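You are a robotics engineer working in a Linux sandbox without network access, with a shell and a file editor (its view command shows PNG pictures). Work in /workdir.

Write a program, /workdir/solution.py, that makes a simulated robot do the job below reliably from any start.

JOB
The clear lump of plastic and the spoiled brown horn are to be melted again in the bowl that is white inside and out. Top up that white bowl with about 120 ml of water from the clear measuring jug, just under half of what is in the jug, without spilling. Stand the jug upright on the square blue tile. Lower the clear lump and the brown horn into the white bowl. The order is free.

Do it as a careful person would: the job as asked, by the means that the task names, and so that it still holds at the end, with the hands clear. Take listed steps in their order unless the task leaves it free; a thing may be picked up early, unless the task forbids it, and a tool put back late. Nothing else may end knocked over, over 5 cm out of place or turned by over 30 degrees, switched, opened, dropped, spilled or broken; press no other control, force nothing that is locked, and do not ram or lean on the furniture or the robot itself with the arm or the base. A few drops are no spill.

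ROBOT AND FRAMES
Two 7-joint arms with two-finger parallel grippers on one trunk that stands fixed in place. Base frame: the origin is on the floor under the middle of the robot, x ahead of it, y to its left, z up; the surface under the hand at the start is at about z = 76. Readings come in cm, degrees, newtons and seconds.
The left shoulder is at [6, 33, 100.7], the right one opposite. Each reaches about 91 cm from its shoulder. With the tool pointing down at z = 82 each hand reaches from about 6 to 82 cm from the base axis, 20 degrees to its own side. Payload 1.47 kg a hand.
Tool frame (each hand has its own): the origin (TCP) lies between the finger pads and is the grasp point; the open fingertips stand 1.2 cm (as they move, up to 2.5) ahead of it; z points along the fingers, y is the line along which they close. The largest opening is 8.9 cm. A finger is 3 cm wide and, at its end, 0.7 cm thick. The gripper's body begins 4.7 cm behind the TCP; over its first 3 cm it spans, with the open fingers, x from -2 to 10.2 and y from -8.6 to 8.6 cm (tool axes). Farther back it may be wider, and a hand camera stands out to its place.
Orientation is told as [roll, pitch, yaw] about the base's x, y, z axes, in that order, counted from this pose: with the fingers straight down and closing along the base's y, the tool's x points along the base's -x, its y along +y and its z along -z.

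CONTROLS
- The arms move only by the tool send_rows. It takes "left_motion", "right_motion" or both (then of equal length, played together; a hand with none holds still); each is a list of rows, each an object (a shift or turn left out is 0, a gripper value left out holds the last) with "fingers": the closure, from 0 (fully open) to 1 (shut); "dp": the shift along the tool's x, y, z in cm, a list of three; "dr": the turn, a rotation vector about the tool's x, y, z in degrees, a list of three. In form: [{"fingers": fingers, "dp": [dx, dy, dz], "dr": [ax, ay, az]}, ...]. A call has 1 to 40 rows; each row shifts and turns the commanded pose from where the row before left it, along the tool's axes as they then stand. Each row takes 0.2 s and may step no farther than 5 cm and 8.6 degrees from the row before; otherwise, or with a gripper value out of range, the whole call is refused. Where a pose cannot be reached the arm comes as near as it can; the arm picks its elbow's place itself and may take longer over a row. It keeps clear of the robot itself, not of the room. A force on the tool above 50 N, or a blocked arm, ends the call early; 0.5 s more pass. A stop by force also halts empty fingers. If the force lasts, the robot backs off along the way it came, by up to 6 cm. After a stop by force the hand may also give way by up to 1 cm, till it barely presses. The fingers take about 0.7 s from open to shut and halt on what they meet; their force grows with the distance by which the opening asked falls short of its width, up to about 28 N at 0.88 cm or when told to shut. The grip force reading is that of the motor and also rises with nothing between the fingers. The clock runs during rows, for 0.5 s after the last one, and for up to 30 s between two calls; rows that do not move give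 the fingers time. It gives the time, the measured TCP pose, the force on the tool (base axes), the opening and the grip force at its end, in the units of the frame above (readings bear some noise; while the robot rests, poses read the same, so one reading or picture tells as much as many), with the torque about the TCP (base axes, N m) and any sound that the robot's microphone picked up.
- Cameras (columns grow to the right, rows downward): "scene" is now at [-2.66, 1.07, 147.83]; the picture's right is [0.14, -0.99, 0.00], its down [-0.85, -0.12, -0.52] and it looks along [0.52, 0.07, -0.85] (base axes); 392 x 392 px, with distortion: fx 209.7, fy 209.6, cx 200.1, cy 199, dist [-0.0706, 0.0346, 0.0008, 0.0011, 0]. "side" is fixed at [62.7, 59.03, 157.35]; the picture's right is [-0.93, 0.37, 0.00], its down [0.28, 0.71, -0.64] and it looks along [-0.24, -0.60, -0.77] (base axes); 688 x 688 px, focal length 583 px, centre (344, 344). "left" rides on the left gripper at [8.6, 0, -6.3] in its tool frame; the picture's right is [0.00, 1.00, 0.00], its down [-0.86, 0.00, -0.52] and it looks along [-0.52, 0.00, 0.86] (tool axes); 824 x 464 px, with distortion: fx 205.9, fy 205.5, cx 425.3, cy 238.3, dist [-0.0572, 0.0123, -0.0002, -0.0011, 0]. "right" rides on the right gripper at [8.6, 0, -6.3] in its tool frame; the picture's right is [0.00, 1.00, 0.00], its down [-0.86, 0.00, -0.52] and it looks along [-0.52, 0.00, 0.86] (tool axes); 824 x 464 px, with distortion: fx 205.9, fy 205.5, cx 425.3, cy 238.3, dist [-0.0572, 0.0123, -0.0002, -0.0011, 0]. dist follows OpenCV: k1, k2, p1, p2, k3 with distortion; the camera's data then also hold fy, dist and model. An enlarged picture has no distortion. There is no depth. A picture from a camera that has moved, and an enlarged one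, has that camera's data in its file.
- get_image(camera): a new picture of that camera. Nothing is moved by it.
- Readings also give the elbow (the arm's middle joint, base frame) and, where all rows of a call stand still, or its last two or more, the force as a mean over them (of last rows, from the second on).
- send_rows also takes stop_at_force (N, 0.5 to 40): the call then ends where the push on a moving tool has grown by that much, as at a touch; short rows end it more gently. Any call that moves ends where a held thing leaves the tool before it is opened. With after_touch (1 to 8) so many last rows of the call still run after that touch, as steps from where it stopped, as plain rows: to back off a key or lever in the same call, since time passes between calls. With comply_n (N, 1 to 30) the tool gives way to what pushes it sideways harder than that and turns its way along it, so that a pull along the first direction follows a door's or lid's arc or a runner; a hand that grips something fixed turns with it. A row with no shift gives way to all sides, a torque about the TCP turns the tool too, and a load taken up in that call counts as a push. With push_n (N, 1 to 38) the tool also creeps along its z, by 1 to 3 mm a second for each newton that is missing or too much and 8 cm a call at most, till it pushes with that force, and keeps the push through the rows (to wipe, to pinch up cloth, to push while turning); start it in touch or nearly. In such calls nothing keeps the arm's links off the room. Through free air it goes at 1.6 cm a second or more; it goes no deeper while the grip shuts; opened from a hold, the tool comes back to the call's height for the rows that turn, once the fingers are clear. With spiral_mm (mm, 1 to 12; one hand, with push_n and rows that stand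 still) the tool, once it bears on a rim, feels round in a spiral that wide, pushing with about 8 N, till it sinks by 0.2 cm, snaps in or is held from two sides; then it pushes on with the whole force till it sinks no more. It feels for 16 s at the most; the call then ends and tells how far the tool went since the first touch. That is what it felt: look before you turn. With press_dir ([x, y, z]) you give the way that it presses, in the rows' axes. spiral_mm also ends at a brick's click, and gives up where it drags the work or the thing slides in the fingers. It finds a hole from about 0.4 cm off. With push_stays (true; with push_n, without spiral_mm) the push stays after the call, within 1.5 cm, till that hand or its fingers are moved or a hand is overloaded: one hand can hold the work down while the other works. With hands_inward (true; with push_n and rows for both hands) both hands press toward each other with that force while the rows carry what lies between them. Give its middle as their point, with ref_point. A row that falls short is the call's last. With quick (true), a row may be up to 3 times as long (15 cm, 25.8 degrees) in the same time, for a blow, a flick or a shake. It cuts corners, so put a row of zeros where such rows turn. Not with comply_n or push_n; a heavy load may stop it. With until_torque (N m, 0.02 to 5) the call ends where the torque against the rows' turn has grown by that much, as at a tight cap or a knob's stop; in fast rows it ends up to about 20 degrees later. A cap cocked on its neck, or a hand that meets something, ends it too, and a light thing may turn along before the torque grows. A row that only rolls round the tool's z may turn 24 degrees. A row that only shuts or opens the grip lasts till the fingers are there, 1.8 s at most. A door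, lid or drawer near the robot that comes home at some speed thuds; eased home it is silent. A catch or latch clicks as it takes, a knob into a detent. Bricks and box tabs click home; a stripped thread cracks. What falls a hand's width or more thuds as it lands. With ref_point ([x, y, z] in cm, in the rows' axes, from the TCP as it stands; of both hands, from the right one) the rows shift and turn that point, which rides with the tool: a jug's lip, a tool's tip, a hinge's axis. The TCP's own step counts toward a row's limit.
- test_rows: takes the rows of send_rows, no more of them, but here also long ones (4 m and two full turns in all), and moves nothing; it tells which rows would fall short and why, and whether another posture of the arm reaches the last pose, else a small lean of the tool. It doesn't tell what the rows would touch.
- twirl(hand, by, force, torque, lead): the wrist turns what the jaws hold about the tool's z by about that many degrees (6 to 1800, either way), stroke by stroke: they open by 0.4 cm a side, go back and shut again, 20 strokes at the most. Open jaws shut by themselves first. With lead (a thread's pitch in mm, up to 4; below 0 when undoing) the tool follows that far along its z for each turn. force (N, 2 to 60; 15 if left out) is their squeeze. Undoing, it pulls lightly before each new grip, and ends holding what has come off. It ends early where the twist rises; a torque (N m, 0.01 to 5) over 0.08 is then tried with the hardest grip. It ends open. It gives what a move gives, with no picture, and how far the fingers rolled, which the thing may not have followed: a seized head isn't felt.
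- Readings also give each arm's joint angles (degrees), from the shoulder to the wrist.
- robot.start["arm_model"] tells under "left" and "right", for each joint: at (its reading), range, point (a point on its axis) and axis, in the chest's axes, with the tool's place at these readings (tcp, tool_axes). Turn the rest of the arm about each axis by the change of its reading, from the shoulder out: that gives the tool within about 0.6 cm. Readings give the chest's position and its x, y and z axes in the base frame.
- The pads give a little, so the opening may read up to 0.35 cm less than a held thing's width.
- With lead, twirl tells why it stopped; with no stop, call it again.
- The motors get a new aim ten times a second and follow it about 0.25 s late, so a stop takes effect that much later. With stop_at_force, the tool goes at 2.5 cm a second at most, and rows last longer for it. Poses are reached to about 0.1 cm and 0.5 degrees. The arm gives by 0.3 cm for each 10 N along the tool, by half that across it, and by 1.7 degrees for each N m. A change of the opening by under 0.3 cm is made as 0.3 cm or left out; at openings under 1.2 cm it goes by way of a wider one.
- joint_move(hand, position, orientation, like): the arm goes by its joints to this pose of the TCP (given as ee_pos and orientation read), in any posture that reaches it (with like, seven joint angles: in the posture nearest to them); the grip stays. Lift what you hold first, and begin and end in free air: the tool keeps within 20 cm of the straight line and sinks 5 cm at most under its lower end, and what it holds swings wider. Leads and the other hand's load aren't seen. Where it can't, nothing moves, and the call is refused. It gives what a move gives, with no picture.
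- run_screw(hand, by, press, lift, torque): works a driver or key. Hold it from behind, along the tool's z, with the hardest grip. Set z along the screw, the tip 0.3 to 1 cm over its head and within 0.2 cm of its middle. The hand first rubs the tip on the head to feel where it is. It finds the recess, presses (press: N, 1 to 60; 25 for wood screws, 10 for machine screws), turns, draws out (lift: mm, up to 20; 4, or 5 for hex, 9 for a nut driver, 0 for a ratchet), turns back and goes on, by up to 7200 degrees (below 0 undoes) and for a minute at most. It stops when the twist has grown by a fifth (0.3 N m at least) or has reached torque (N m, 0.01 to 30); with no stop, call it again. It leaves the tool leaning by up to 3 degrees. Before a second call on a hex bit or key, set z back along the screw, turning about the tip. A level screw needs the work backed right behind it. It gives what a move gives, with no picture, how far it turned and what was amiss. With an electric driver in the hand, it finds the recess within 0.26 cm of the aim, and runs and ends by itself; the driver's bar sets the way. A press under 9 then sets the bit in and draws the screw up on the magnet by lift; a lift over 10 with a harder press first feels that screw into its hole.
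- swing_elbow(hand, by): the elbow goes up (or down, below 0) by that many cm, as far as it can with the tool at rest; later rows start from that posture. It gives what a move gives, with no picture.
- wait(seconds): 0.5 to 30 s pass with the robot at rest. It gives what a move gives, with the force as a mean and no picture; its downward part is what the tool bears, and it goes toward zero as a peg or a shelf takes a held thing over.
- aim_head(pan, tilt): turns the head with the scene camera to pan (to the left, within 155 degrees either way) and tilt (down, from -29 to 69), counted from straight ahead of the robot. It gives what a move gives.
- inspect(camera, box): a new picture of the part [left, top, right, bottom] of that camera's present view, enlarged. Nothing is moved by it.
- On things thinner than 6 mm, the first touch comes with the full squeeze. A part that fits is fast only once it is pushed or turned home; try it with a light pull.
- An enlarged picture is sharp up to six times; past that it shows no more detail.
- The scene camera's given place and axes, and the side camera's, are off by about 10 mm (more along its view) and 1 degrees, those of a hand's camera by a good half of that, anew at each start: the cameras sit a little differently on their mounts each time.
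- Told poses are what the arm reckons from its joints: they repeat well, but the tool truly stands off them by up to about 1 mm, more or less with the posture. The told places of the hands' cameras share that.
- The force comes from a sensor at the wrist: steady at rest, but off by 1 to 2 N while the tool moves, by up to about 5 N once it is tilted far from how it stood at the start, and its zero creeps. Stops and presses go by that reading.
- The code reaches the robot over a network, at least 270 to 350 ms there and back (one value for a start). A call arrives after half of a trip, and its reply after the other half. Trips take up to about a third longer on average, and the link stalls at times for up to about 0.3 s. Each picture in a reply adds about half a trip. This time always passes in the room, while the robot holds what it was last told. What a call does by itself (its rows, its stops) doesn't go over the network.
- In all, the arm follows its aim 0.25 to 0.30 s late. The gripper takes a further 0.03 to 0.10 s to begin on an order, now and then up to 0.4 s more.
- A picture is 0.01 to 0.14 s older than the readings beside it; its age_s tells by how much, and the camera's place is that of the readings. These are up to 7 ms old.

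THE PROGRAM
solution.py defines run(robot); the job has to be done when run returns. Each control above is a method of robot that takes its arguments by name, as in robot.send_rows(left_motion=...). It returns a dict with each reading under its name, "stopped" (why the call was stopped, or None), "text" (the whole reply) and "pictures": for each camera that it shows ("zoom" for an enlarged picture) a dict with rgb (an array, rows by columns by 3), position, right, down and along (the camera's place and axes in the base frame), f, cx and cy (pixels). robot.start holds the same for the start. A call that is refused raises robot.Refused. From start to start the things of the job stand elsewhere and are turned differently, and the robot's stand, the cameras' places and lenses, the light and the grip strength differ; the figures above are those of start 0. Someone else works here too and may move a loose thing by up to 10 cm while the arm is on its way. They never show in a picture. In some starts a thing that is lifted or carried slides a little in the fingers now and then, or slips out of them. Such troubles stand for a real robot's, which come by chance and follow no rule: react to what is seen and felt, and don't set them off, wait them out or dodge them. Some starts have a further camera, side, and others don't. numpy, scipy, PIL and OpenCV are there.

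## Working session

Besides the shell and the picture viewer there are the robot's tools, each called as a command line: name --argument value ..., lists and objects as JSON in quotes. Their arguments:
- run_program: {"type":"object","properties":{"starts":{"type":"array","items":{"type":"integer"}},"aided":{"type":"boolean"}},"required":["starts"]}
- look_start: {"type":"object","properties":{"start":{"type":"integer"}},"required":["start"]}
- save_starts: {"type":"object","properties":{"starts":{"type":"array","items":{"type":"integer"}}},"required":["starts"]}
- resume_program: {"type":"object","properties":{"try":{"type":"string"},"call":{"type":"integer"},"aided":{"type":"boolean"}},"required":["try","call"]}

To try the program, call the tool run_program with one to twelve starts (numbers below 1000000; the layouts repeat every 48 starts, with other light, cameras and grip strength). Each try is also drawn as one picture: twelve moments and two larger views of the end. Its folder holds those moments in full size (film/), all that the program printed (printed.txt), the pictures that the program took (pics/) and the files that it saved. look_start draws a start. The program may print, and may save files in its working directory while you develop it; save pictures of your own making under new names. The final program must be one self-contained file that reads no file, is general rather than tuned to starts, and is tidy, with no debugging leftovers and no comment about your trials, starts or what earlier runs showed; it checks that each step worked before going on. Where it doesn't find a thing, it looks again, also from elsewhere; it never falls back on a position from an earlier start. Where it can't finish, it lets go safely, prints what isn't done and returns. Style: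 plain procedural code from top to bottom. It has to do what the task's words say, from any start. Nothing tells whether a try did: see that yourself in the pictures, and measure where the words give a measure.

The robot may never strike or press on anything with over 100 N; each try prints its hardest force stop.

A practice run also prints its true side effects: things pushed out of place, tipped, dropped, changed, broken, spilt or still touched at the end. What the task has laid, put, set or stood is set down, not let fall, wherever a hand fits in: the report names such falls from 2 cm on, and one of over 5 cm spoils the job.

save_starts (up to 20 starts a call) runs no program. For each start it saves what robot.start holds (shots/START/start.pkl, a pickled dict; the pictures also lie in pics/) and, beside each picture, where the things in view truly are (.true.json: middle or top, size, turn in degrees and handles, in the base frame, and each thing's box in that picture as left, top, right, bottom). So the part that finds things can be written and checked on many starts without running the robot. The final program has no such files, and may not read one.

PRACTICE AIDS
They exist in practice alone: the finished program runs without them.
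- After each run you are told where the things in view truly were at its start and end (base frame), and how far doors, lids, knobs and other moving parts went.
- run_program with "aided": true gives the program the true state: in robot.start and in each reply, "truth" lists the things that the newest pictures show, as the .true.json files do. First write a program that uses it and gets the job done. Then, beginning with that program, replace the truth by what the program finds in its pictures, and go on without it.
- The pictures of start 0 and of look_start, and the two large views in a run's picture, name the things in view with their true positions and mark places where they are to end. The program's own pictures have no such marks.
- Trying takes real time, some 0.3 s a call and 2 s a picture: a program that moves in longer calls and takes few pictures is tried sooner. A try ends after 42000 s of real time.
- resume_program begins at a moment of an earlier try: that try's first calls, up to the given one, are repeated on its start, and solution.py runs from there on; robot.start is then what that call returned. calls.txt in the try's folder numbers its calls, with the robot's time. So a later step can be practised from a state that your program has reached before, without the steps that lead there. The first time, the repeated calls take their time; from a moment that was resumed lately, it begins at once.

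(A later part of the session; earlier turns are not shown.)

```bash
cd /workdir && sed -n 420,860p dev/main.py
```

```text
    An edge is a complex number: its direction doubled, its strength set against the edges round it.
    """
    results = []
    for picture in pictures:
        blur = max(size * picture['f'] / np.linalg.norm(place - picture['position']), 0.8)
        image = cv2.GaussianBlur(np.log(picture['rgb'].astype(np.float32) + 12.0), (0, 0), blur)
        field = ((cv2.Sobel(image, -1, 0, 1) - 1j * cv2.Sobel(image, -1, 1, 0)) ** 2).sum(-1)
        field = ndimage.gaussian_filter(field, blur)
        strength = np.abs(field)
        usual = cv2.GaussianBlur(strength, (0, 0), 4.0 * blur) + 0.5 * strength + 2.0 * np.median(strength) + 1e-9
        results.append(dict(picture, edges=field / usual))
    return results


def sample(image, pixels):
    """The image's values at pixel coordinates, and which of these lie inside it."""
    inside = ((pixels > 2) & (pixels < np.array(image.shape[1::-1]) - 2)).all(-1)
    rows, columns = (np.where(inside, pixels[..., i] - 0.5, 0.0) for i in (1, 0))
    return ndimage.map_coordinates(image, [rows, columns], order=1) * inside, inside


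def outline_fit(pictures, curves):
    """How well edges run along curves, given as arrays [..., points, 3]: about 1 at best, 0 by chance."""
    total, count = 0.0, 0.0
    for picture, curve in itertools.product(pictures, curves):
        pixels = project(picture, curve)
        along = np.diff(pixels[..., 0] + 1j * pixels[..., 1], axis=-1)
        edges, inside = sample(picture['edges'], 0.5 * (pixels[..., 1:, :] + pixels[..., :-1, :]))
        total = total + (edges * np.exp(-2j * np.angle(along))).real.sum(-1)
        count = count + inside.sum(-1)
    return total / np.maximum(count, sum(curve.shape[-2] - 1 for curve in curves))


def placed(curves, trials):
    """Curves of a thing's own frame, put at each trial's x, y, z and heading."""
    axes = turn('z', trials[..., 3])
    return [trials[..., None, :3] + curve @ np.swapaxes(axes, -1, -2) for curve in curves]


def climb(score, start, steps):
    """The numbers near the start with the best score, and that score; the score rates an array of trials."""
    moves = np.array(list(itertools.product(*[(0.0, -step, step) if step else (0.0,) for step in steps])))
    best = np.array(start, float)
    for size in (1.0, 0.5, 0.25):
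        for _ in range(12):
            values = score(best + size * moves)
            best = best + size * moves[values.argmax()]
            if values.argmax() == 0:
                break
    return best, values.max()


def peaks(places, scores, least, spacing):
    """The places with the best scores, none nearer to a better one than the spacing."""
    places, scores, found = places.reshape(-1, 3), scores.ravel().copy(), []
    while scores.max() > least and len(found) < 4:
        found.append(places[scores.argmax()])
        scores[np.linalg.norm(places - found[-1], axis=1) < spacing] = -np.inf
    return found


# ---------------------------------------------------------------- finding the bowls and the tile

def find_bowls(pictures, near, half):
    """The middles of the bowls that are white inside, and of the others; the clearest first."""
    rough, fine = (with_edges(pictures, near, size) for size in (0.25, 0.1))
    rim, inner, outer = (ring(BOWL_RADIUS + beyond, BOWL_RIM - MAT) for beyond in (-0.15, -0.6, 0.7))
    shades = [np.log(cv2.GaussianBlur(picture['rgb'][..., 0], (0, 0), 1.5) + 10.0) for picture in pictures]

    def score(edges, places):
        places, contrast, count = places[..., None, :], 0.0, 0.0
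        for picture, shade in zip(pictures, shades):
            (light, seen), (dark, also) = (sample(shade, project(picture, places + curve)) for curve in (inner, outer))
            contrast, count = contrast + (np.tanh(2.0 * (light - dark)) * seen * also).sum(-1), count + seen.sum(-1)
        return 0.5 * (outline_fit(edges, [places + rim]) + contrast / np.maximum(count, len(rim)))

    white, others, places = [], [], grid(at_height(near, MAT), half, 0.6)
    for place in peaks(places, score(rough, places), 0.36, 12.0):
        middle, _ = climb(lambda trials: score(fine, trials), place, (0.3, 0.3, 0.0))
        lining = [sample(chroma(picture['rgb'])[..., 1], project(picture, middle + ring(5.5, BOWL_RIM - MAT)))
                  for picture in pictures]
        yellow = np.median(np.concatenate([values[inside] for values, inside in lining]))
        (white if abs(yellow) < 0.3 else others).append(middle)
    return white, others


def bowl_level(rig, bowl):
    """The height of the water in the white bowl, from where its far wall darkens as the right hand sees it; or None."""
    picture = look(rig, 'right', at_height(bowl, BOWL_RIM), 14.0)
    rough, fine = (with_edges([picture], bowl, size) for size in (0.2, 0.08))
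    rim, places = ring(BOWL_RADIUS - 0.15, BOWL_RIM - MAT, 72), grid(bowl, 3.0, 0.25).reshape(-1, 3)
    start = places[outline_fit(rough, [places[:, None] + rim]).argmax()]
    middle, fit = climb(lambda trials: outline_fit(fine, [trials[:, None] + rim]), start, (0.1, 0.1, 0.0))
    heights, away = np.arange(1.9, 5.4, 0.01), heading(middle - picture['position'])
    arcs = middle + np.array([ring(6.06 + 0.19 * z, z, 50, away - 50.0, away + 50.0) for z in heights])
    shade = np.log(cv2.GaussianBlur(picture['rgb'][..., 0].astype(np.float32), (0, 0), 0.8) + 10.0)
    steps = np.tanh(np.gradient(sample(shade, project(picture, arcs))[0], heights, axis=0)).mean(1)
    steps = ndimage.gaussian_filter1d(steps, 5.0)
    return heights[steps.argmax()] if fit > 0.4 and steps.max() > np.median(steps) + 0.2 else None


def tints(picture, near, half, z, scale):
    """A plan view with how much redder and yellower than the wood each place is."""
    view = plan_view(picture, near, half, z, scale)
    red, yellow = np.moveaxis(cv2.GaussianBlur(chroma(view['rgb']), (0, 0), 1.0) - WOOD, -1, 0)
    return dict(view, red=red, yellow=yellow)


def find_tile(pictures, near, half):
    """The middle of the blue tile's top, or None."""
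    views = [tints(picture, near, np.add(half, 8.0), TILE_TOP, 2) for picture in pictures]
    blue = np.any([view['seen'] & (view['red'] < -0.22) & (view['yellow'] < -0.36) for view in views], axis=0)
    share = ndimage.uniform_filter(blue.astype(float), 27, mode='constant')
    if share.max() < 0.3:
        return None
    start = views[0]['points'].reshape(-1, 3)[share.argmax()]
    side = np.linspace([TILE_SIDE / 2, -7.0, 0.0], [TILE_SIDE / 2, 7.0, 0.0], 11)
    sides = [side @ turn('z', angle) for angle in (0.0, 90.0, 180.0, 270.0)]
    trials = np.array([(*place, angle) for place in grid(start, 4.5, 0.5).reshape(-1, 3) for angle in range(0, 90, 3)])
    rough, fine = (with_edges(pictures, start, size) for size in (0.25, 0.1))
    best = trials[outline_fit(rough, placed(sides, trials)).argmax()]
    best, fit = climb(lambda near_by: outline_fit(fine, placed(sides, near_by)), best, (0.2, 0.2, 0.0, 1.5))
    return best[:3] if fit > 0.35 else None


# ---------------------------------------------------------------- finding the lump and the horn

def patches(view, mask):
    """The mask's patches that lie wholly in view, each with its places, its half thickness at them and its area."""
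    labels, _ = ndimage.label(ndimage.binary_fill_holes(ndimage.binary_opening(mask, iterations=view['scale'] // 4)))
    border = ~ndimage.binary_erosion(view['seen'], iterations=2)
    depth = ndimage.distance_transform_edt(labels > 0) / view['scale']
    for label, count in enumerate(np.bincount(labels.ravel())):
        if label and count > 5 * view['scale'] ** 2:
            patch = labels == label
            if (patch & border).sum() < view['scale']:
                yield patch, view['points'][patch], depth[patch], count / view['scale'] ** 2


def horn_shapes(picture, near, half):
    """For each brown patch of the horn's size: the middle of its thick end, and where its tip shows.

    The glossy dark end may look greyish; such pixels count too, unless they join the horn to something large.
    """
    view = tints(picture, near, np.add(half, 8.0), TABLE + 1.0, 8)
    red, yellow = view['red'], view['yellow']
    wooden = view['rgb'][view['seen'] & (np.hypot(red, yellow) < 0.08), 0]
    light = view['rgb'][..., 0] / (np.percentile(wooden, 60) if len(wooden) else 150.0)
    brown = view['seen'] & (red > -0.02) & (red < 0.5) & ((red + yellow > 0.2) | ((light < 0.6) & (red > 0.03)))
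    glossy = view['seen'] & (light > 0.2) & (light < 0.8) & (red > -0.15) & (red < 0.5) & (yellow < np.minimum(red - 0.07, -0.08))
    shapes = []
    for mask in (ndimage.binary_closing(brown | glossy, iterations=2), brown):
        for patch, places, depth, area in patches(view, mask):
            tinted = np.percentile(yellow[patch], 85) > 0.18 and np.percentile(red[patch], 75) < 0.35
            if 1.0 < depth.max() < 2.3 and 6.0 < area < 36.0 and tinted:
                middle = places[depth > depth.max() - 0.12].mean(0)
                if all(apart(middle, shape[0]) > 5.0 for shape in shapes):
                    shapes.append((middle, places[np.linalg.norm(places - middle, axis=1).argmax()]))
    return shapes


def lump_shapes(picture, near, half):
    """For each patch of the lump's size that dulls the colour under it: its middle and one of its ends."""
    view = plan_view(picture, near, np.add(half, 8.0), TABLE + 0.6, 4)
    rgb = cv2.GaussianBlur(view['rgb'], (0, 0), 1.0)
    ground = cv2.medianBlur(rgb, 61)
    usual = chroma(ground)
    colourful = (usual ** 2).sum(-1)
    pale = 1.0 - (chroma(rgb) * usual).sum(-1) / np.maximum(colourful, 0.01)
    lit = (rgb.sum(-1) > 0.7 * ground.sum(-1)) & (ground.max(-1) > 0.25 * np.median(picture['rgb'][..., 0]) + 20.0)
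    shapes = []
    for patch, places, depth, area in patches(view, view['seen'] & (pale > 0.16) & lit & (colourful > 0.04)):
        middle = places.mean(0)
        spread, directions = np.linalg.eigh(np.cov((places - middle).T))
        if 0.9 < depth.max() < 2.8 and 10.0 < area < 48.0 and spread[2] < 9.0 and np.percentile(pale[patch], 30) < 0.6:
            shapes.append((middle, middle + 4.5 * directions[:, 2]))
    return shapes


def shapes_of(world, name, pictures, near, half):
    """The shapes of the lump or the horn in the pictures, but for those where other things are known to be."""
    finder = lump_shapes if name == 'lump' else horn_shapes
    taken = [(world['bowl'], BOWL_RADIUS), (world['jug'][0], JUG_RIM + 1.0)]
    if name == 'lump':
        taken += [(place, BOWL_RADIUS + 1.0) for place in world['other bowls'] + [world['tile']]]
    return [shape for picture in pictures for shape in finder(picture, near, half)
            if all(apart(shape[0], place) > radius for place, radius in taken)]


def likely_shapes(world, name, pictures):
    """One shape for each place in the workplace where the thing seems to be; those seen most often first."""
    shapes, likely = shapes_of(world, name, pictures, *WORKPLACE), []
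    for shape in sorted(shapes, key=lambda one: -sum(apart(one[0], other[0]) < 2.5 for other in shapes)):
        if all(apart(shape[0], other[0]) > 4.0 for other in likely):
            likely.append(shape)
    return likely


def shape_near(rig, world, hand, name, place, radius):
    """The thing's shape nearest to a place in a new picture, or None."""
    picture = look(rig, hand, at_height(place, TABLE + 2.0), radius)
    return min(shapes_of(world, name, [picture], place, radius), key=lambda shape: apart(shape[0], place), default=None)


def locate(rig, world, name):
    """Finds the lump or the horn from right above it; searches the workplace if it isn't where it was."""
    for shift in (None, (0.0, 0.0), (8.0, -8.0), (-4.0, 10.0)):
        if shift is None:
            guesses = [world[name]] if world[name] else []
        else:
            guesses = likely_shapes(world, name, survey(rig, shift))
        for shape in guesses[:3]:
            for _ in range(3):
                place = shape[0]
                hand = 'left' if apart(place, SHOULDER['left']) < 73.0 else 'right'
                park(rig, OTHER[hand])
                put_camera(rig, hand, at_height(place, TABLE + 32.0))
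                shape = shape_near(rig, world, hand, name, place, 18.0)
                if shape is None:
                    break
                if apart(shape[0], place) < 3.0:
                    world[name] = shape
                    return
    world[name] = None
    raise Trouble(f'the {name} is nowhere to be seen')


def seen_in_bowl(rig, world, name):
    """Whether the thing is in the white bowl: the horn shows brown there, the clear lump must show nowhere round it."""
    put_camera(rig, 'left', at_height(world['bowl'], TABLE + 32.0))
    picture = look(rig, 'left', at_height(world['bowl'], BOWL_RIM), 14.0)
    if name == 'lump':
        beside = [shape for shape in shapes_of(world, name, [picture], world['bowl'], 14.0)
                  if apart(shape[0], world['bowl']) < 14.0]
        return not beside and set_opening(rig, 'left', 0.0) < EMPTY
    view = tints(picture, world['bowl'], BOWL_RADIUS, BOWL_RIM, 4)
    inside = np.linalg.norm((view['points'] - world['bowl'])[..., :2], axis=-1) < BOWL_RADIUS - 0.8
    return (inside & (view['red'] > -0.04)).sum() / view['scale'] ** 2 > 2.0


# ---------------------------------------------------------------- finding the jug and reading its level

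def water_radius(level):
    return 4.83 + 0.06 * level


def volume_at(level):
    return np.pi / 0.18 * (water_radius(level) ** 3 - water_radius(JUG_FLOOR) ** 3)


def tube_outlines(line, across, deep, eye):
    """The two outlines that an eye sees of an oval tube round a line in the jug's middle plane."""
    along = np.gradient(line, axis=0)
    normal = np.cross(along, [0.0, 1.0, 0.0])
    halves = np.stack([np.outer(across * np.ones(len(line)), [0.0, 1.0, 0.0]),
                       normal * (deep / np.linalg.norm(normal, axis=1))[:, None]], 1)
    outlines = []
    for side in (-1.0, 1.0):
        points = line
        for _ in range(6):
            parts = np.einsum('nij,nj->ni', halves, side * np.cross(along, points - eye))
            points = line + np.einsum('ni,nij->nj', parts / np.linalg.norm(parts, axis=1)[:, None], halves)
        outlines.append(points)
    return outlines


def jug_curves(eye):
    """What an eye, given in the jug's frame, sees of it: rim and spout, foot, scale, handle and wall."""
    bulge = 1.18 * np.exp(-(np.linspace(-180.0, 180.0, 73) / 16.5) ** 2)
    curves = [ring(JUG_RIM + bulge, JUG_HEIGHT, 72), ring(JUG_FOOT, 0.65)]
    curves += [ring(water_radius(z) + 0.27, z, 3, -112.0, -95.0) for z in (6.63, 9.48, 12.13)]
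    handle = ([(6.1 + 0.4 * k, 0.0, 13.35) for k in range(5)]
              + [(8.3, 0.0, 13.3), (8.9, 0.0, 13.0), (9.3, 0.0, 12.6), (9.55, 0.0, 12.1)]
              + [(9.6 - 0.028 * k, 0.0, 11.5 - 0.75 * k) for k in range(11)])
    curves += tube_outlines(np.array(handle), 1.1, 0.5, eye)
    if np.hypot(eye[0], eye[1]) > 9.0:
        heights = np.linspace(1.0, 13.5, 13)
        curves += tube_outlines(np.outer(heights, UP), 5.07 + 0.057 * heights, 5.07 + 0.057 * heights, eye)
    return curves


def jug_fit(pictures, trials):
    """How well the pictures show the standing jug at each of some trials (x, y, z, heading) close to the first."""
    foot, axes = trials[0, :3], turn('z', trials[0, 3])
    return np.mean([outline_fit([picture], placed(jug_curves((picture['position'] - foot) @ axes), trials))
                    for picture in pictures], axis=0)


def spot_jug(pictures, near, half, step):
    """Roughly where the jug's foot is, going by its round outlines, or None."""
    rings = [ring(JUG_RIM, JUG_HEIGHT), ring(JUG_FOOT, 0.65), ring(water_radius(3.7), 3.7)]
    places = grid(near, half, step)
    scores = outline_fit(with_edges(pictures, near, 0.2), [places[..., None, :] + curve for curve in rings])
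    return (peaks(places, scores, 0.25, 5.0) + [None])[0]


def fit_jug(pictures, foot, handles):
    """The standing jug's foot and the heading of its handle, from a rough foot and some headings; or None."""
    rough, fine = (with_edges(pictures, foot + 7.0 * UP, size) for size in (0.22, 0.08))
    best = max(([*foot, handle] for handle in handles), key=lambda trial: jug_fit(rough, np.array([trial]))[0])
    lift = 0.15 if len(pictures) > 1 else 0.0
    best, _ = climb(lambda trials: jug_fit(rough, trials), best, (0.2, 0.2, lift, 2.5))
    turned = best + np.outer(sorted(range(-20, 21, 2), key=abs), [0.0, 0.0, 0.0, 1.0])
    best, fit = climb(lambda trials: jug_fit(fine, trials), turned[jug_fit(fine, turned).argmax()], (0.1, 0.1, lift, 1.0))
    return (best[:3], best[3]) if fit > 0.36 else None


def read_water(pictures, jug, lowest, highest):
    """The volume in the jug, from the upper side of the water's far edge in slanting pictures; or None."""
    levels, scores = np.arange(lowest, highest + 0.6, 0.02), []
    for picture in with_edges(pictures, jug[0] + 3.0 * UP, 0.05):
        if apart(picture['position'], jug[0]) > 10.0:
            foot = climb(lambda trials: jug_fit([picture], trials), [*jug[0], jug[1]], (0.05, 0.05, 0.05, 0.0))[0][:3]
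            away = heading(foot - picture['position'])
            edges = np.array([ring(water_radius(z), z, 40, away - 70.0, away + 70.0) for z in levels])
            scores.append(outline_fit([picture], [foot + edges]))
    if not scores:
        return None
    score = np.mean(scores, axis=0)
    best = np.where(levels < highest, score, 0.0).argmax()
    above = best + np.argmax(score[best:] < 0.6 * score[best])
    return volume_at(levels[above] - 0.26) if score[best] > 0.35 and 0 < best < above else None


def study_jug(rig, world):
    """Finds how the jug stands and how much it holds, from above and from either side; looks again if need be."""
    levels = (1.6, 4.6) if world['pours'] else (3.0, 5.0)
    jug = None
    for attempt, (sideways, beyond) in enumerate(((18.0, 6.0), (15.0, -10.0), (21.0, 0.0), (13.0, 12.0))):
        foot = world['jug'][0]
        out, pictures = outward('left', foot), []
        for side in (-sideways, 0.0, sideways):
            x, y, _ = foot + side * toward(out + 90.0) + beyond * toward(out)
            put_camera(rig, 'left', np.array([max(x, TRUNK_ROOM), y, TABLE + 37.0]), out)
            pictures.append(look(rig, 'left', foot + 9.0 * UP, 14.0))
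        spot = spot_jug(pictures, foot, 11.0, 0.4)
        jug = None if spot is None else fit_jug(pictures, spot, range(0, 360, 5))
        if jug is None:
            spot = spot_jug(survey(rig, (4.0 * attempt, 0.0)), *WORKPLACE, 0.6)
            world['jug'] = world['jug'] if spot is None else (spot, 0.0)
            continue
        world['jug'], water = jug, read_water(pictures, jug, *levels)
        tile = find_tile(pictures, jug[0], 4.0) if apart(jug[0], world['tile']) < 8.0 else None
        world['tile'] = world['tile'] if tile is None else tile
        if water is None:
            continue
        if world['pours'] == 0:
            world['filled'] = water
        elif world['poured'] is None:
            world['poured'] = world['filled'] - water
        return
    require(jug is not None, "the jug can't be made out")


# ---------------------------------------------------------------- keeping clear of things

def obstacles(world, *but):
    """What stands on the table, but for the named things, as upright cylinders: middle, radius and top."""
    foot, handle = world['jug']
    top = foot[2] + JUG_HEIGHT
    things = [('jug', foot + along * toward(handle), radius, top) for along, radius in ((0.0, 6.0), (-5.0, 2.2), (8.0, 2.3))]
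    things += [('bowl', world['bowl'], BOWL_RADIUS, BOWL_RIM)]
    things += [('other bowl', place, BOWL_RADIUS, BOWL_RIM) for place in world['other bowls']]
    for name, radius, top in (('horn', 1.8, TABLE + HORN_HEIGHT), ('lump', 2.2, TABLE + 1.3)):
        if name not in world['done'] and world[name]:
            middle, end = world[name]
            things += [(name, middle + part * (end - middle), radius, top) for part in (0.0, 0.5, -0.5 * (name == 'lump'))]
    return [thing[1:] for thing in things if thing[0] not in but]


def hand_points(opening):
    """Points on the fingers, their links, the gripper's body, the camera and the wrist, in the tool frame."""
    links = 5.2 + 0.42 * opening
    slabs = [(-1.5, 1.5, opening / 2 + 0.7, FINGERTIP), (-1.5, 1.5, opening / 2 + 1.8, -1.0), (-2.1, 2.1, links, -4.7),
             (-2.1, 11.0, 4.0, -5.5), (-5.5, 11.0, 5.5, -8.5), (-6.0, 6.0, 6.0, -15.0), (-6.0, 6.0, 6.0, -WRIST_LENGTH)]
    return np.array([(x, y, z) for back, front, wide, z in slabs
                     for x in np.linspace(back, front, 6) for y in np.linspace(-wide, wide, 7)])


def least_height(place, offsets, things, margin=1.0):
    """How high the TCP has to be over a place for points at these offsets from it to clear the things."""
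    least = -np.inf
    for middle, radius, top in things:
        over = np.linalg.norm((place + offsets - middle)[:, :2], axis=1) < radius + margin
        least = max([least, *(top + 0.8 - offsets[over, 2])])
    return least


def fitting_poses(hand, options, opening, things):
    """Of (cost, pose) options, the poses that the arm reaches and the hand has room for; the cheapest first."""
    points, ranked = hand_points(opening), []
    for cost, (place, axes) in options:
        if stretch(hand, [(place + 9.0 * UP, axes)]) < WRIST_REACH:
            tight, roomy = (least_height(place, points @ axes.T, things, margin) <= place[2] for margin in (1.0, 3.0))
            if tight:
                ranked.append((cost + 2.0 * (not roomy), len(ranked), (place, axes)))
    return [pose for _, _, pose in sorted(ranked)]


def low_route(rig, world, hand, name, goal):
    """Poses that carry a small thing to the goal no higher than what is on the way demands."""
    start = pose_of(rig, hand)
    line = [start] + route(rig, hand, goal, count=14)
    across = toward(heading(goal[0] - start[0]) + 90.0)
    things = obstacles(world, name) + [(world['bowl'], BOWL_RADIUS + 3.0, BOWL_RIM)]
    shunned = [(place, BOWL_RADIUS + 2.0, BOWL_RIM + 8.0) for place in world['other bowls']]
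    points, load = hand_points(opening_of(rig, hand)), np.vstack([ring(radius, -5.2, 12) for radius in (2.0, 4.2)])
    options = []
    for bend in (0.0, -5.0, 5.0, -10.0, 10.0):
        curve = [(place + bend * np.sin(np.pi * k / (len(line) - 1)) * across, axes) for k, (place, axes) in enumerate(line)]
        heights = [max(least_height(place, np.vstack([points @ axes.T, load]), things), TABLE + 6.0) for place, axes in curve]
        heights = ndimage.maximum_filter1d(heights, 3)
        way = [(at_height(place, z), axes) for (place, axes), z in zip(curve, heights)]
        cost = (heights.sum() + 0.6 * abs(bend) + 10.0 * sum(least_height(place, load, shunned) > 0.0 for place, _ in way)
                + 100.0 * max(stretch(hand, way) - WRIST_REACH, 0.0)
                + 10.0 * max(min(start[0][0], goal[0][0]) - min(place[0] for place, _ in way), 0.0))
        options.append((cost, len(options), way))
    return min(options)[2] + [goal]


# ---------------------------------------------------------------- the lump and the horn

def pinch_poses(world, hand, name):
    """Poses in which the hand can pinch the thing across its length, the best first.

    Leaning fingers get little of the flat lump, so they aren't used on it while the jug may yet make room.
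    """
    middle, end = world[name]
    standing = name == 'horn' and apart(middle, end) < 4.4
    ground = TILE_TOP if apart(middle, world['tile']) < TILE_SIDE / 2 + 1.0 else MAT
    leans = (0.0,) if name == 'lump' and world['pours'] == 0 else (0.0, 12.0, -12.0, 22.0, -22.0, 32.0, 42.0)
    options = []
    for skew, flip, lean in itertools.product(range(-90, 90, 10), (0.0, 180.0), leans):
        if standing or abs(skew) <= 20:
            axes = tool_axes(heading(end - middle) + skew + flip, lean)
            tips = FINGERTIP * np.cos(np.radians(lean)) + 1.5 * abs(np.sin(np.radians(lean)))
            pose = (at_height(middle - 1.2 * axes[:, 2], ground + tips + (0.4 if standing else -0.1)), axes)
            options.append((0.1 * abs(lean) + abs(skew) * (0.01 if standing else 0.05)
                            + 0.02 * max(abs(winding(hand, pose)) - 90.0, 0.0), pose))
    return fitting_poses(hand, options, PINCH_OPENING, obstacles(world, name))
```

```bash
cd /workdir && sed -n 860,1320p dev/main.py
```

```text
def release_poses(world, name):
    """Poses with the fingertips on the bowl's floor, the lump's left and the horn's right of the middle."""
    options = []
    for skew, lean in itertools.product(range(-120, 121, 30), range(0, 40, 5)):
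        side = outward('left', world['bowl']) + skew
        axes = tool_axes(side, lean)
        spot = world['bowl'] + (2.4 - 0.02 * lean) * toward(side + (90.0 if name == 'lump' else -90.0))
        options.append((0.1 * lean + 0.02 * abs(skew), (at_height(spot - 1.6 * axes[:, 2], BOWL_FLOOR + 2.0), axes)))
    return fitting_poses('left', options, 4.5, obstacles(world, name, 'bowl'))


def is_pinched(rig, hand, name):
    return PINCHED[name][0] < opening_of(rig, hand) < PINCHED[name][1]


def pinch(rig, world, hand, name, poses, settled):
    """Takes hold of the thing, after a last look unless it is known to have settled; tells whether the fingers got it."""
    middle = world[name][0]
    park(rig, OTHER[hand])
    set_opening(rig, hand, PINCH_OPENING)
    chosen = go_over(rig, hand, poses[:8])
    require(chosen is not None, f"the arm can't get over the {name}")
    place, axes = poses[chosen]
    if not move(rig, hand, [(place + 9.0 * UP, axes)], 3.0):
        return False
    shape = world[name] if settled else shape_near(rig, world, hand, name, middle, 14.0)
    if shape is None or apart(shape[0], middle) > 1.2:
        world[name] = shape or world[name]
        return False
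    if lower_to_touch(rig, hand, place[2]) > place[2] + 0.8:
        return False
    set_opening(rig, hand, 0.0)
    if not is_pinched(rig, hand, name):
        set_opening(rig, hand, PINCH_OPENING)
        return False
    rig['held'] = (hand, name)
    return True


def carry(rig, world, hand, name, goal):
    """Carries the pinched thing to a pose; tells whether it is still in the fingers."""
    for _ in range(3):
        arrived = move(rig, hand, low_route(rig, world, hand, name, goal), 3.5)
        world[name] = (pose_of(rig, hand)[0],) * 2
        if not arrived:
            rest(rig, 1.5)
        if opening_of(rig, hand) < EMPTY:
            rig['held'], world[name] = None, None if arrived else world[name]
            return False
        if arrived:
            return True
    raise Trouble(f"the {name} couldn't be carried all the way")


def set_down(rig, hand, lowest):
    """Lowers the small thing in the hand till it rests, and lets go of it."""
    lower_to_touch(rig, hand, lowest)
    set_opening(rig, hand, max(opening_of(rig, hand) + 1.3, 3.0))
    rig['held'] = None
    rise(rig, hand)


def lower_into_bowl(rig, world, name):
    """Carries the pinched thing over the bowl, makes sure of the bowl's place, and sets the thing down in it."""
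    for _ in range(3):
        poses = release_poses(world, name)
        require(poses, 'the hand has no room at the bowl')
        place, axes = poses[0]
        if not carry(rig, world, 'left', name, (at_height(place, BOWL_RIM + 6.2), axes)):
            return
        white, _ = find_bowls([look(rig, 'left', at_height(world['bowl'], BOWL_RIM), 15.0)], world['bowl'], 11.0)
        require(white, "the white bowl isn't under the hand")
        shifted, world['bowl'] = apart(white[0], world['bowl']), white[0]
        if shifted < 1.0:
            set_down(rig, 'left', place[2])
            return
    raise Trouble("the white bowl doesn't stay in its place")


def bring_nearer(rig, world, name):
    """Sets what the right hand holds down on a free spot that both hands reach."""
    things = obstacles(world, name) + [(world['tile'], 10.0, TILE_TOP)]
    spots = grid(np.array([41.0, -9.0, TABLE]), (8.0, 10.0), 2.0).reshape(-1, 3)
    spot = max(spots, key=lambda place: min(apart(place, middle) - radius - 0.6 * (top - TABLE) for middle, radius, top in things))
    options = [(0.01 * abs(skew), (at_height(spot, TABLE + FINGERTIP), tool_axes(outward('right', spot) + skew)))
               for skew in range(-150, 151, 30)]
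    poses = fitting_poses('right', options, PINCH_OPENING, obstacles(world, name))
    require(poses, 'no spot is free between the hands')
    if carry(rig, world, 'right', name, (poses[0][0] + 4.0 * UP, poses[0][1])):
        set_down(rig, 'right', poses[0][0][2])


def put_in_bowl(rig, world, name):
    """Lowers the lump or the horn into the white bowl; starts afresh if it is missed, moved or lost."""
    before = None
    for _ in range(7):
        locate(rig, world, name)
        settled, before = before is not None and apart(before, world[name][0]) < 0.7, world[name][0]
        left, right = (pinch_poses(world, hand, name) for hand in ('left', 'right'))
        if left:
            require(release_poses(world, name), 'the hand has no room at the bowl')
            if pinch(rig, world, 'left', name, left, settled):
                lower_into_bowl(rig, world, name)
                left_over_bowl = world[name] and apart(world[name][0], world['bowl']) < BOWL_RADIUS
                if (left_over_bowl or name == 'horn') and seen_in_bowl(rig, world, name):
                    world['done'].add(name)
                    return
        else:
            far = apart(world[name][0], SHOULDER['left']) > 62.0
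            require(right and far, f'the hand has no room round the {name}')
            if pinch(rig, world, 'right', name, right, settled):
                bring_nearer(rig, world, name)
    raise Trouble(f'the {name} got away too often')


# ---------------------------------------------------------------- the jug

def jug_grip(lean):
    """The tool's pose in the jug's frame: astride the wall, leaning toward the handle."""
    return JUG_HOLD + 0.012 * lean * UP, turn('x', -JUG_FLARE) @ tool_axes(0.0, -lean)


def holding(grip, foot, handle, tilt=0.0):
    """The tool's pose that puts the jug's foot at a place, with the handle at a heading and the jug tilted."""
    axes = turn('z', handle) @ turn('y', -tilt)
    return foot + axes @ grip[0], axes @ grip[1]


def held_jug(grip, pose):
    """The place of the jug's foot and the heading of its handle for a pose of the tool."""
    axes = pose[1] @ grip[1].T
    return pose[0] - axes @ grip[0], heading(axes[:, 1]) - 90.0


def pouring(grip, bowl, handle, tilt):
    """The tool's pose with the jug's lip low over the bowl and its wall clear of the rim."""
    axes = turn('z', handle) @ turn('y', -tilt)
    hang = (axes @ (JUG_LIP - [-JUG_FOOT, 0.0, 0.0]))[2]
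    lowest = np.interp(tilt, [40.0, 55.0], [CARRY, BOWL_RIM + 0.4])
    lip = at_height(bowl + 2.0 * toward(handle), max(BOWL_RIM + 4.0, lowest + hang))
    return holding(grip, lip - axes @ JUG_LIP, handle, tilt)


def tipping(grip, bowl, handle):
    """Poses from upright beside the bowl to a tilt at which nothing runs out yet."""
    early = [drawn_in('left', pouring(grip, bowl, handle, tilt)) for tilt in (0.0, 15.0, 30.0, 42.0)]
    return early + [pouring(grip, bowl, handle, DRY_TILT)]


def carrying(grip, start, wound, goal):
    """Poses on a straight line for the upright jug, from one pose of the tool to another."""
    (foot, handle), (goal_foot, goal_handle) = held_jug(grip, start), held_jug(grip, goal)
    total = turn_needed('left', start, wound, goal)
    total += wrap(goal_handle - handle - total)
    return [holding(grip, foot + part * (goal_foot - foot), handle + part * total)
            for part in np.linspace(0.0, 1.0, int(abs(total) / 30.0) + 2)[1:]]


def room_round(places, things):
    return min([apart(place, middle) - radius for place in places for middle, radius, top in things if top > TABLE + 3.0]
               + [20.0])


def pour_headings(world, grip):
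    """Headings of the handle from which the jug can be poured, the best first."""
    bowl, options = world['bowl'], []
    for skew in range(-140, 141, 10):
        handle = outward('left', bowl) + skew
        reach = stretch('left', [pouring(grip, bowl, handle, tilt) for tilt in (DRY_TILT, 60.0, 76.0)])
        room = room_round([bowl + distance * toward(handle) for distance in (10.0, 16.0)], obstacles(world, 'jug', 'bowl'))
        if reach < WRIST_REACH + 0.7 and room > JUG_RIM + 1.5:
            options.append((max(reach, 62.0) + 0.02 * abs(skew - 120) - 0.2 * min(room, 11.0), handle))
    return [handle for _, handle in sorted(options)]


def stand_headings(world, grip, spot, present):
    """Headings of the handle with which the jug can be stood on a spot, the best first."""
    things, options = obstacles(world, 'jug'), []
    for skew in range(-140, 141, 10):
        handle = outward('left', spot) + skew
        reach = stretch('left', [holding(grip, at_height(spot, CARRY), handle)])
        room = min(room_round([spot], things) - JUG_RIM, room_round([spot + 9.5 * toward(handle)], things) - 2.5)
        if reach < WRIST_REACH + 0.7 and room > 0.8:
            options.append((max(reach, 62.0) + 0.01 * abs(wrap(handle - present)), handle))
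    return [handle for _, handle in sorted(options)]


def take_jug(rig, world):
    """Grips the jug by its rim and lifts it; tells whether that worked."""
    foot, handle = world['jug']
    grips = [grip for grip in map(jug_grip, (0.0, 15.0, 25.0, 35.0))
             if pour_headings(world, grip) and stand_headings(world, grip, world['tile'], handle)]
    require(grips, 'there is no room to pour from the jug and to stand it on the tile')
    set_opening(rig, 'left', JUG_OPENING)
    chosen = go_over(rig, 'left', [holding(grip, foot, handle) for grip in grips])
    require(chosen is not None, "the arm can't get over the jug")
    grip = grips[chosen]
    if not move(rig, 'left', [holding(grip, foot + 5.5 * UP, handle)], 2.0):
        return False
    seen = fit_jug([look(rig, 'left', foot + 11.0 * UP, 11.0)], foot, [handle])
    if seen is None or apart(seen[0], foot) > 0.8 or abs(wrap(seen[1] - handle)) > 8.0:
        return False
    if not move(rig, 'left', [holding(grip, foot, handle)], 0.5, stop_at_force=5.0):
        return False
    if not 0.25 < set_opening(rig, 'left', 0.0) < 1.4:
        set_opening(rig, 'left', JUG_OPENING)
        return False
    rig['held'], rig['grip'] = ('left', 'jug'), grip
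    carry_jug(rig, [holding(grip, at_height(foot, CARRY), handle)], 1.2)
    return True


def carry_jug(rig, poses, step=2.5, swing=6.0):
    require(move(rig, 'left', poses, step, swing), "the jug couldn't be moved as planned")
    require(opening_of(rig, 'left') > 0.15, 'the jug has left the fingers')


def jug_route(rig, plans):
    """The first of some plans (a heading, a pose to carry the jug to, poses to follow) that the arm can do."""
    for handle, goal, rest_of_it in plans:
        way = carrying(rig['grip'], pose_of(rig, 'left'), wound_now(rig, 'left'), goal)
        if reachable(rig, 'left', way + rest_of_it):
            return handle, way
    raise Trouble("the arm can't take the jug there")


def bring_to_bowl(rig, world):
    """Carries the jug to the bowl's side and makes sure of the bowl's place; gives the heading of the handle."""
    grip = rig['grip']
    for _ in range(3):
        bowl, plans = world['bowl'], []
        for handle in pour_headings(world, grip)[:6]:
            poses = tipping(grip, bowl, handle) + [pouring(grip, bowl, handle, tilt) for tilt in (60.0, 76.0)]
            plans.append((handle, poses[0], poses[1:]))
        handle, way = jug_route(rig, plans)
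        carry_jug(rig, way)
        white, _ = find_bowls([look(rig, 'left', at_height(bowl, BOWL_RIM), 18.0)], bowl, 11.0)
        require(white, "the white bowl isn't by the jug")
        if apart(white[0], bowl) < 1.0:
            return handle
        world['bowl'] = white[0]
    raise Trouble("the white bowl doesn't stay in its place")


def tilt_keeping(volume):
    return np.interp(volume, *JUG_KEEPS.T)


def tilt_jug(rig, bowl, handle, tilt, seconds):
    """Slowly tilts the jug further over the bowl, and lets it run."""
    carry_jug(rig, [pouring(rig['grip'], bowl, handle, tilt)], 1.0, 0.4)
    rest(rig, seconds)


def water_added(rig, bowl, first_level):
    """What the bowl has gained since its water stood at a level, or None where no rise can be read."""
    level = None if first_level is None else bowl_level(rig, bowl)
    return BOWL_ML_PER_CM * (level - first_level) if level and level > first_level + 0.05 else None


def pour(rig, world):
    """Tilts the jug bit by bit while the right hand's camera watches the bowl fill, from low down under the left arm.

    Where the bowl's level can't be read, the tilt alone decides, and the amount is left to be read off the jug.
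    """
    handle = bring_to_bowl(rig, world)
    bowl, earlier = world['bowl'], world['poured']
    set_opening(rig, 'right', 0.0)
    put_camera(rig, 'right', at_height(bowl + 58.0 * toward(-110.0), TABLE + 32.0), -60.0)
    first_level = bowl_level(rig, bowl)
    full_tilt = tilt_keeping(world['filled'] - POUR_ML) + min(0.5 * world['pours'], 1.0)
    tilt = tilt_keeping(world['filled'] - POUR_ML + HELD_BACK_ML)
    world['poured'], world['pours'] = None, world['pours'] + 1
    poses = tipping(rig['grip'], bowl, handle)
    carry_jug(rig, poses[1:], 1.5, 3.0)
    while tilt < full_tilt + 7.0:
        tilt_jug(rig, bowl, handle, tilt, 3.0)
        added = water_added(rig, bowl, first_level)
        if added is None:
            tilt_jug(rig, bowl, handle, max(tilt, full_tilt), 5.0)
        if added is None or earlier + added > POUR_ML - 4.0:
            break
        tilt += np.clip(0.05 * (POUR_ML - earlier - added), 0.4, 2.0)
    carry_jug(rig, poses[::-1], 1.2, 2.5)
    added = water_added(rig, bowl, first_level)
    world['poured'] = None if added is None else earlier + added
    park(rig, 'right')


def bring_over(rig, world, spot):
    """Carries the upright jug over a spot; gives the heading of its handle there."""
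    grip = rig['grip']
    present = held_jug(grip, pose_of(rig, 'left'))[1]
    handle, way = jug_route(rig, [(handle, holding(grip, at_height(spot, CARRY), handle), [holding(grip, spot, handle)])
                                  for handle in stand_headings(world, grip, spot, present)[:6]])
    carry_jug(rig, way)
    return handle


def stand_jug(rig, world, ground):
    """Lowers the upright jug till it stands, and lets go of it."""
    foot, handle = held_jug(rig['grip'], pose_of(rig, 'left'))
    z = holding(rig['grip'], at_height(foot, ground), handle)[0][2]
    shift_height(rig, 'left', z + 3.0, 1.5)
    lower_to_touch(rig, 'left', z - 1.0, 5.0)
    set_opening(rig, 'left', JUG_OPENING)
    rig['held'], world['jug'] = None, (at_height(foot, ground), handle)
    shift_height(rig, 'left', z + 8.0, 2.0)


def stand_on_tile(rig, world):
    for _ in range(3):
        tile = world['tile']
        bring_over(rig, world, tile)
        seen = find_tile([look(rig, 'left', tile, 20.0)], tile, 11.0)
        if seen is None or apart(seen, tile) < 1.0:
            break
        world['tile'] = seen
    stand_jug(rig, world, TILE_TOP)


def pour_and_stand(rig, world):
    """Pours and stands the jug on the tile; checks the amount and the place, and makes up for what falls short."""
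    for attempt in range(6):
        study_jug(rig, world)
        world['done'] -= {'water', 'jug'}
        if apart(world['jug'][0], world['tile']) < 2.0:
            world['done'].add('jug')
        require(world['poured'] is not None, "the amount poured can't be read")
        if world['poured'] > POUR_ML - 12.0:
            world['done'].add('water')
        if {'water', 'jug'} <= world['done'] or attempt == 5:
            break
        if take_jug(rig, world):
            if 'water' not in world['done']:
                pour(rig, world)
            stand_on_tile(rig, world)


# ---------------------------------------------------------------- the job

def take_stock(rig, world):
    """Surveys the workplace, calibrates the hands' cameras on it, and finds the things of the job."""
    pictures = survey(rig)
    rig['mount'].update(mount_errors(pictures))
    rig['gain'].update({hand: colour_gain([one for one in pictures if one['hand'] == hand]) for hand in SHOULDER})
    pictures = [calibrated(rig, picture['hand'], picture) for picture in pictures]
    for shift in (None, (8.0, -8.0), (-4.0, 10.0)):
        if shift is not None:
            pictures = survey(rig, shift)
        white, others = find_bowls(pictures, *WORKPLACE)
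        tile, jug = find_tile(pictures, *WORKPLACE), spot_jug(pictures, *WORKPLACE, 0.6)
        if white and tile is not None and jug is not None:
            world.update({'bowl': white[0], 'other bowls': others + white[1:], 'tile': tile, 'jug': (jug, 0.0)})
            for name in ('lump', 'horn'):
                world[name] = (likely_shapes(world, name, pictures) + [None])[0]
            study_jug(rig, world)
            return
    raise Trouble("the white bowl, the tile and the jug can't all be found")


def let_go(rig, world):
    """Puts down whatever is held: the jug upright where it came from, a small thing beneath the hand."""
    if rig['held'] is None:
        return
    hand, name = rig['held']
    if name != 'jug':
        world[name] = (pose_of(rig, hand)[0],) * 2
        set_down(rig, hand, TABLE + FINGERTIP)
        return
    foot, handle = held_jug(rig['grip'], pose_of(rig, hand))
    move(rig, hand, [drawn_in(hand, holding(rig['grip'], at_height(foot, CARRY), handle))], 1.5, 4.0)
    park(rig, 'right')
    try:
        bring_over(rig, world, world['jug'][0])
    except (Trouble, rig['robot'].Refused) as trouble:
        print(f"The jug can't go back to its place: {trouble}.")
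    stand_jug(rig, world, world['jug'][0][2])


def run(robot):
    rig = {'robot': robot, 'reading': robot.start, 'held': None, 'grip': None,
           'mount': dict.fromkeys(SHOULDER, np.zeros(6)), 'gain': dict.fromkeys(SHOULDER, np.ones(3))}
    world = {'done': set(), 'filled': FILLED_ML, 'poured': 0.0, 'pours': 0}
    try:
        take_stock(rig, world)
        for step in ('lump', 'horn', 'jug') * 3:
            try:
                if step != 'jug' and step not in world['done']:
                    put_in_bowl(rig, world, step)
                elif step == 'jug' and not {'water', 'jug'} <= world['done']:
                    pour_and_stand(rig, world)
            except (Trouble, robot.Refused) as trouble:
                print(f'Leaving the {step} for now: {trouble}.')
                let_go(rig, world)
                park(rig, 'right')
        park(rig, 'left')
    except (Trouble, robot.Refused) as trouble:
        print(f'Giving up: {trouble}.')
    undone = [text for step, text in STEPS.items() if step not in world['done']]
    print('Not done: ' + '; '.join(undone) + '.' if undone else
          f"Done, with about {world['poured']:.0f} ml poured.")
```

```bash
cd /workdir && cat dev/dbg2.py && cat dev/exp3.py && ls runs | tail -30 && grep -h -i "find_tile" runs/017*/full.txt runs/016*/full.txt | head -60
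```

```text
# ================= development hooks =================
import json as _json, sys as _sys
_LOG, _TRUTH, _G = [], {}, globals()
_NAMES = {'jug': 'measuring jug', 'bowl': 'white bowl', 'tile': 'ceramic tile', 'horn': 'painted horn', 'lump': 'plastic lump'}
_full = open('full.txt', 'w')
def _fmt(a):
    return ' '.join('%.2f' % x if isinstance(x, (float, np.floating)) else str(np.round(x, 1).tolist()).replace(' ', '') if isinstance(x, np.ndarray) else str(x) for x in a)
def note(*a): print(_fmt(a)); detail(*a)
def detail(*a): _full.write(_fmt(a) + '\n'); _full.flush()
def _caller(n=2): return _sys._getframe(n).f_code.co_name
def _true(name):
    t = _TRUTH.get(_NAMES[name])
    if t is None: return None
    c = np.array(t['centre'], float)
    return at_height(c - 1.55 * toward(t['yaw']), c[2] - 7.25) if name == 'jug' else c
def _err(name, p):
    t = _true(name); return '-' if t is None or p is None else '%.1f' % apart(t, p)
def _wrap(f):
    old = _G[f.__name__[1:]]
    _G[f.__name__[1:]] = lambda *a, **k: f(old, *a, **k)
    return None
def _tilt(rig):
    return None if not rig['held'] or rig['held'][1] != 'jug' else float(np.degrees(np.arccos(min((pose_of(rig, 'left')[1] @ rig['grip'][1].T)[2, 2], 1))))
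class _Spy:
    def __init__(s, r): s._r = r; s.n = 0
    def __getattr__(s, k):
        v = getattr(s._r, k)
        if k in ('start', 'Refused'): return v
        def call(**kw):
            s.n += 1
            try: reply = v(**kw)
            except s._r.Refused as e: note('REFUSED', k, str(e)[:120]); raise
            if k == 'inspect':
                s.truth = {t['name']: {a: b for a, b in t.items() if a != 'box'} for t in reply.get('truth', []) if 'centre' in t and t['name'] in _NAMES.values()}
                _TRUTH.update(s.truth)
            if k == 'test_rows' and 'would fall short' in reply['text']: detail('  test', _caller(3), reply['text'][:200])
            if k == 'joint_move': detail(k, s.n, np.array(kw['position']), np.array(reply[kw['hand'] + '_ee_pos']), np.array(reply[kw['hand'] + '_joint angles']), reply['stopped'])
            return reply
        return call
@_wrap
def _look(old, rig, hand, middle, radius):
    pic = old(rig, hand, middle, radius); p, R = pose_of(rig, hand)
    _LOG.append(dict(hand=hand, tag=_caller(3).replace('<listcomp>', 'survey'), truth=rig['robot'].truth, p=p.tolist(), R=R.tolist(), middle=np.asarray(middle).tolist(),
                     t=rig['reading']['t'], tilt=_tilt(rig), mount=rig['mount'][hand].tolist(), gain=rig['gain'][hand].tolist(), call=rig['robot'].n))
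    _json.dump(_LOG, open('log.json', 'w')); detail('  look', len(_LOG), _LOG[-1]['tag'], 'call', rig['robot'].n)
    return pic
@_wrap
def _move(old, rig, hand, poses, *a, **k):
    ok = old(rig, hand, poses, *a, **k); r = rig['reading']; who = _caller(3)
    detail('  move', rig['robot'].n, who, hand[0], ok, np.array(r[hand + '_ee_pos']), np.round(r[hand + '_joint angles']).astype(int), 'w', r[hand + '_gripper_width'])
    if not ok and not (r['stopped'] and 'as was asked' in r['stopped']):
        note('SHORT', rig['robot'].n, who, hand, (r['stopped'] or '')[:80], np.array(r[hand + '_ee_pos']), poses[-1][0], np.round(r[hand + '_joint angles']).astype(int))
    return ok
@_wrap
def _take_stock(old, rig, world):
    old(rig, world)
    detail('stock', *[n + ' ' + _err(n, world[n] and world[n][0]) for n in ('horn', 'lump')], 'bowl', _err('bowl', world['bowl']), 'tile', _err('tile', world['tile']), len(world['other bowls']), rig['mount']['left'], rig['mount']['right'])
@_wrap
def _study_jug(old, rig, world):
    n = len(_LOG); old(rig, world); t = _TRUTH.get('measuring jug')
    note('jug: err', _err('jug', world['jug'][0]), t and round(wrap(world['jug'][1] - t['yaw']), 1), 'filled', world['filled'], 'gone', _W[-1] and world['filled'] - _W[-1], 'off tile', apart(world['jug'][0], world['tile']), 'pics', len(_LOG) - n)
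_W = [None]
@_wrap
def _read_water(old, *a):
    _W.append(old(*a)); return _W[-1]
@_wrap
def _pinch(old, rig, world, hand, name, poses, settled):
    m = world[name][0]; ok = old(rig, world, hand, name, poses, settled); p, R = pose_of(rig, hand)
    note('pinch', name, hand[0], ok, 'at', m[:2], 'err', _err(name, m), 'z', p[2], 'lean', round(np.degrees(np.arccos(min(-R[2, 2], 1)))), 'w', opening_of(rig, hand))
    return ok
@_wrap
def _lower_to_touch(old, rig, hand, z, *a):
    got = old(rig, hand, z, *a)
    if _caller(3) != 'pinch': note('  touch', _caller(3), got - z, 'w', opening_of(rig, hand))
    return got
@_wrap
def _seen_in_bowl(old, rig, world, name):
    ok = old(rig, world, name)
    if not ok: note('NOT SEEN in bowl', name, _err(name, world['bowl']))
    return ok
_LV = []
@_wrap
def _bowl_level(old, rig, bowl):
    z = old(rig, bowl); _LV.append('%.1f:%s' % (_tilt(rig), z and round(float(z), 2))); detail('  level', _LV[-1], 't', rig['reading']['t']); return z
@_wrap
def _pour(old, rig, world):
    try: old(rig, world)
    finally: note('  pour', *_LV, 'ml', world['poured']); _LV.clear()
@_wrap
def _fit_jug(old, pictures, foot, handles):
    r = old(pictures, foot, handles)
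    if len(pictures) == 1: detail('jug check', r and apart(r[0], foot), r and wrap(r[1] - handles[0]))
    if r is None: note('NO jug fit', len(pictures))
    return r
@_wrap
def _find_bowls(old, pictures, near, half):
    r = old(pictures, near, half)
    if len(pictures) == 1: (detail if r[0] and apart(r[0][0], near) < 1 else note)('bowl check', [round(apart(b, near), 2) for b in r[0]], [_err('bowl', b) for b in r[0]])
    return r
@_wrap
def _find_tile(old, pictures, near, half):
    r = old(pictures, near, half)
    if len(pictures) == 1: (detail if r is not None and apart(r, near) < 1 else note)('tile check', r is not None and apart(r, near), _err('tile', r))
    return r
@_wrap
def _run(old, robot):
    spy = _Spy(robot); old(spy); note('calls', spy.n, 'pics', len(_LOG))
_hooked = run
def run(robot): _hooked(robot)

_SHAKEN = set()
def _once(key):
    new = key not in _SHAKEN; _SHAKEN.add(key); return new
@_wrap
def _take_stock(old, rig, world):
    old(rig, world)
    world['bowl'] = world['bowl'] + np.array([3.0, 7.0, 0]); world['tile'] = world['tile'] + np.array([7.0, 6.0, 0])
    if _JUG_FIRST:
        try: pour_and_stand(rig, world)
        except Trouble as t: print('TROUBLE', t); let_go(rig, world)
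@_wrap
def _take_jug(old, rig, world):
    if _once('jug'): world['jug'] = (world['jug'][0] + np.array([5.0, 8.0, 0]), world['jug'][1])
    return old(rig, world)
@_wrap
def _locate(old, rig, world, name):
    old(rig, world, name)
    if _once(name): world[name] = tuple(p + np.array([3.0, -8.0, 0]) for p in world[name])
@_wrap
def _pour(old, rig, world):
    if _once('bowl') and not _JUG_FIRST: world['bowl'] = world['bowl'] + np.array([-6.0, 7.0, 0])
    old(rig, world)
@_wrap
def _run(old, robot):
    global _JUG_FIRST
    _JUG_FIRST = int(abs(robot.start['left_ee_pos'][0]) * 100) % 2 == 0
    print('jug first', _JUG_FIRST); old(robot)
_hooked2 = run
def run(robot): _hooked2(robot)
012_start16
012_start21
012_start27
012_start4
013_start16
013_start21
013_start27
013_start4
014_start0
014_start30
014_start33
014_start4
015_start0
016_start0
016_start21
016_start28
016_start30
017_start49
017_start50
017_start51
017_start53
017_start54
017_start55
017_start56
017_start59
018_start13
018_start14
018_start17
018_start24
019_start13
```

```bash
cd /workdir && grep -i "tile check" runs/01[678]*/full.txt | head -60
```

```text
runs/016_start0/full.txt:tile check 0.07 0.1
runs/016_start21/full.txt:tile check 0.29 0.3
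runs/016_start28/full.txt:tile check 0.22 0.1
runs/016_start30/full.txt:tile check 0.11 0.2
runs/017_start49/full.txt:tile check 0.15 0.1
runs/017_start50/full.txt:tile check 0.11 0.2
runs/017_start51/full.txt:tile check 0.21 0.2
runs/017_start53/full.txt:tile check 0.22 0.1
runs/017_start54/full.txt:tile check 0.11 0.1
runs/017_start55/full.txt:tile check 0.30 0.2
runs/017_start56/full.txt:tile check 0.16 0.1
runs/017_start59/full.txt:tile check 0.30 0.3
runs/018_start13/full.txt:tile check False -
runs/018_start13/full.txt:tile check 0.11 0.1
runs/018_start14/full.txt:tile check False -
runs/018_start14/full.txt:tile check 0.16 0.1
runs/018_start17/full.txt:tile check False -
runs/018_start24/full.txt:tile check False -
runs/018_start24/full.txt:tile check 0.11 0.1
```

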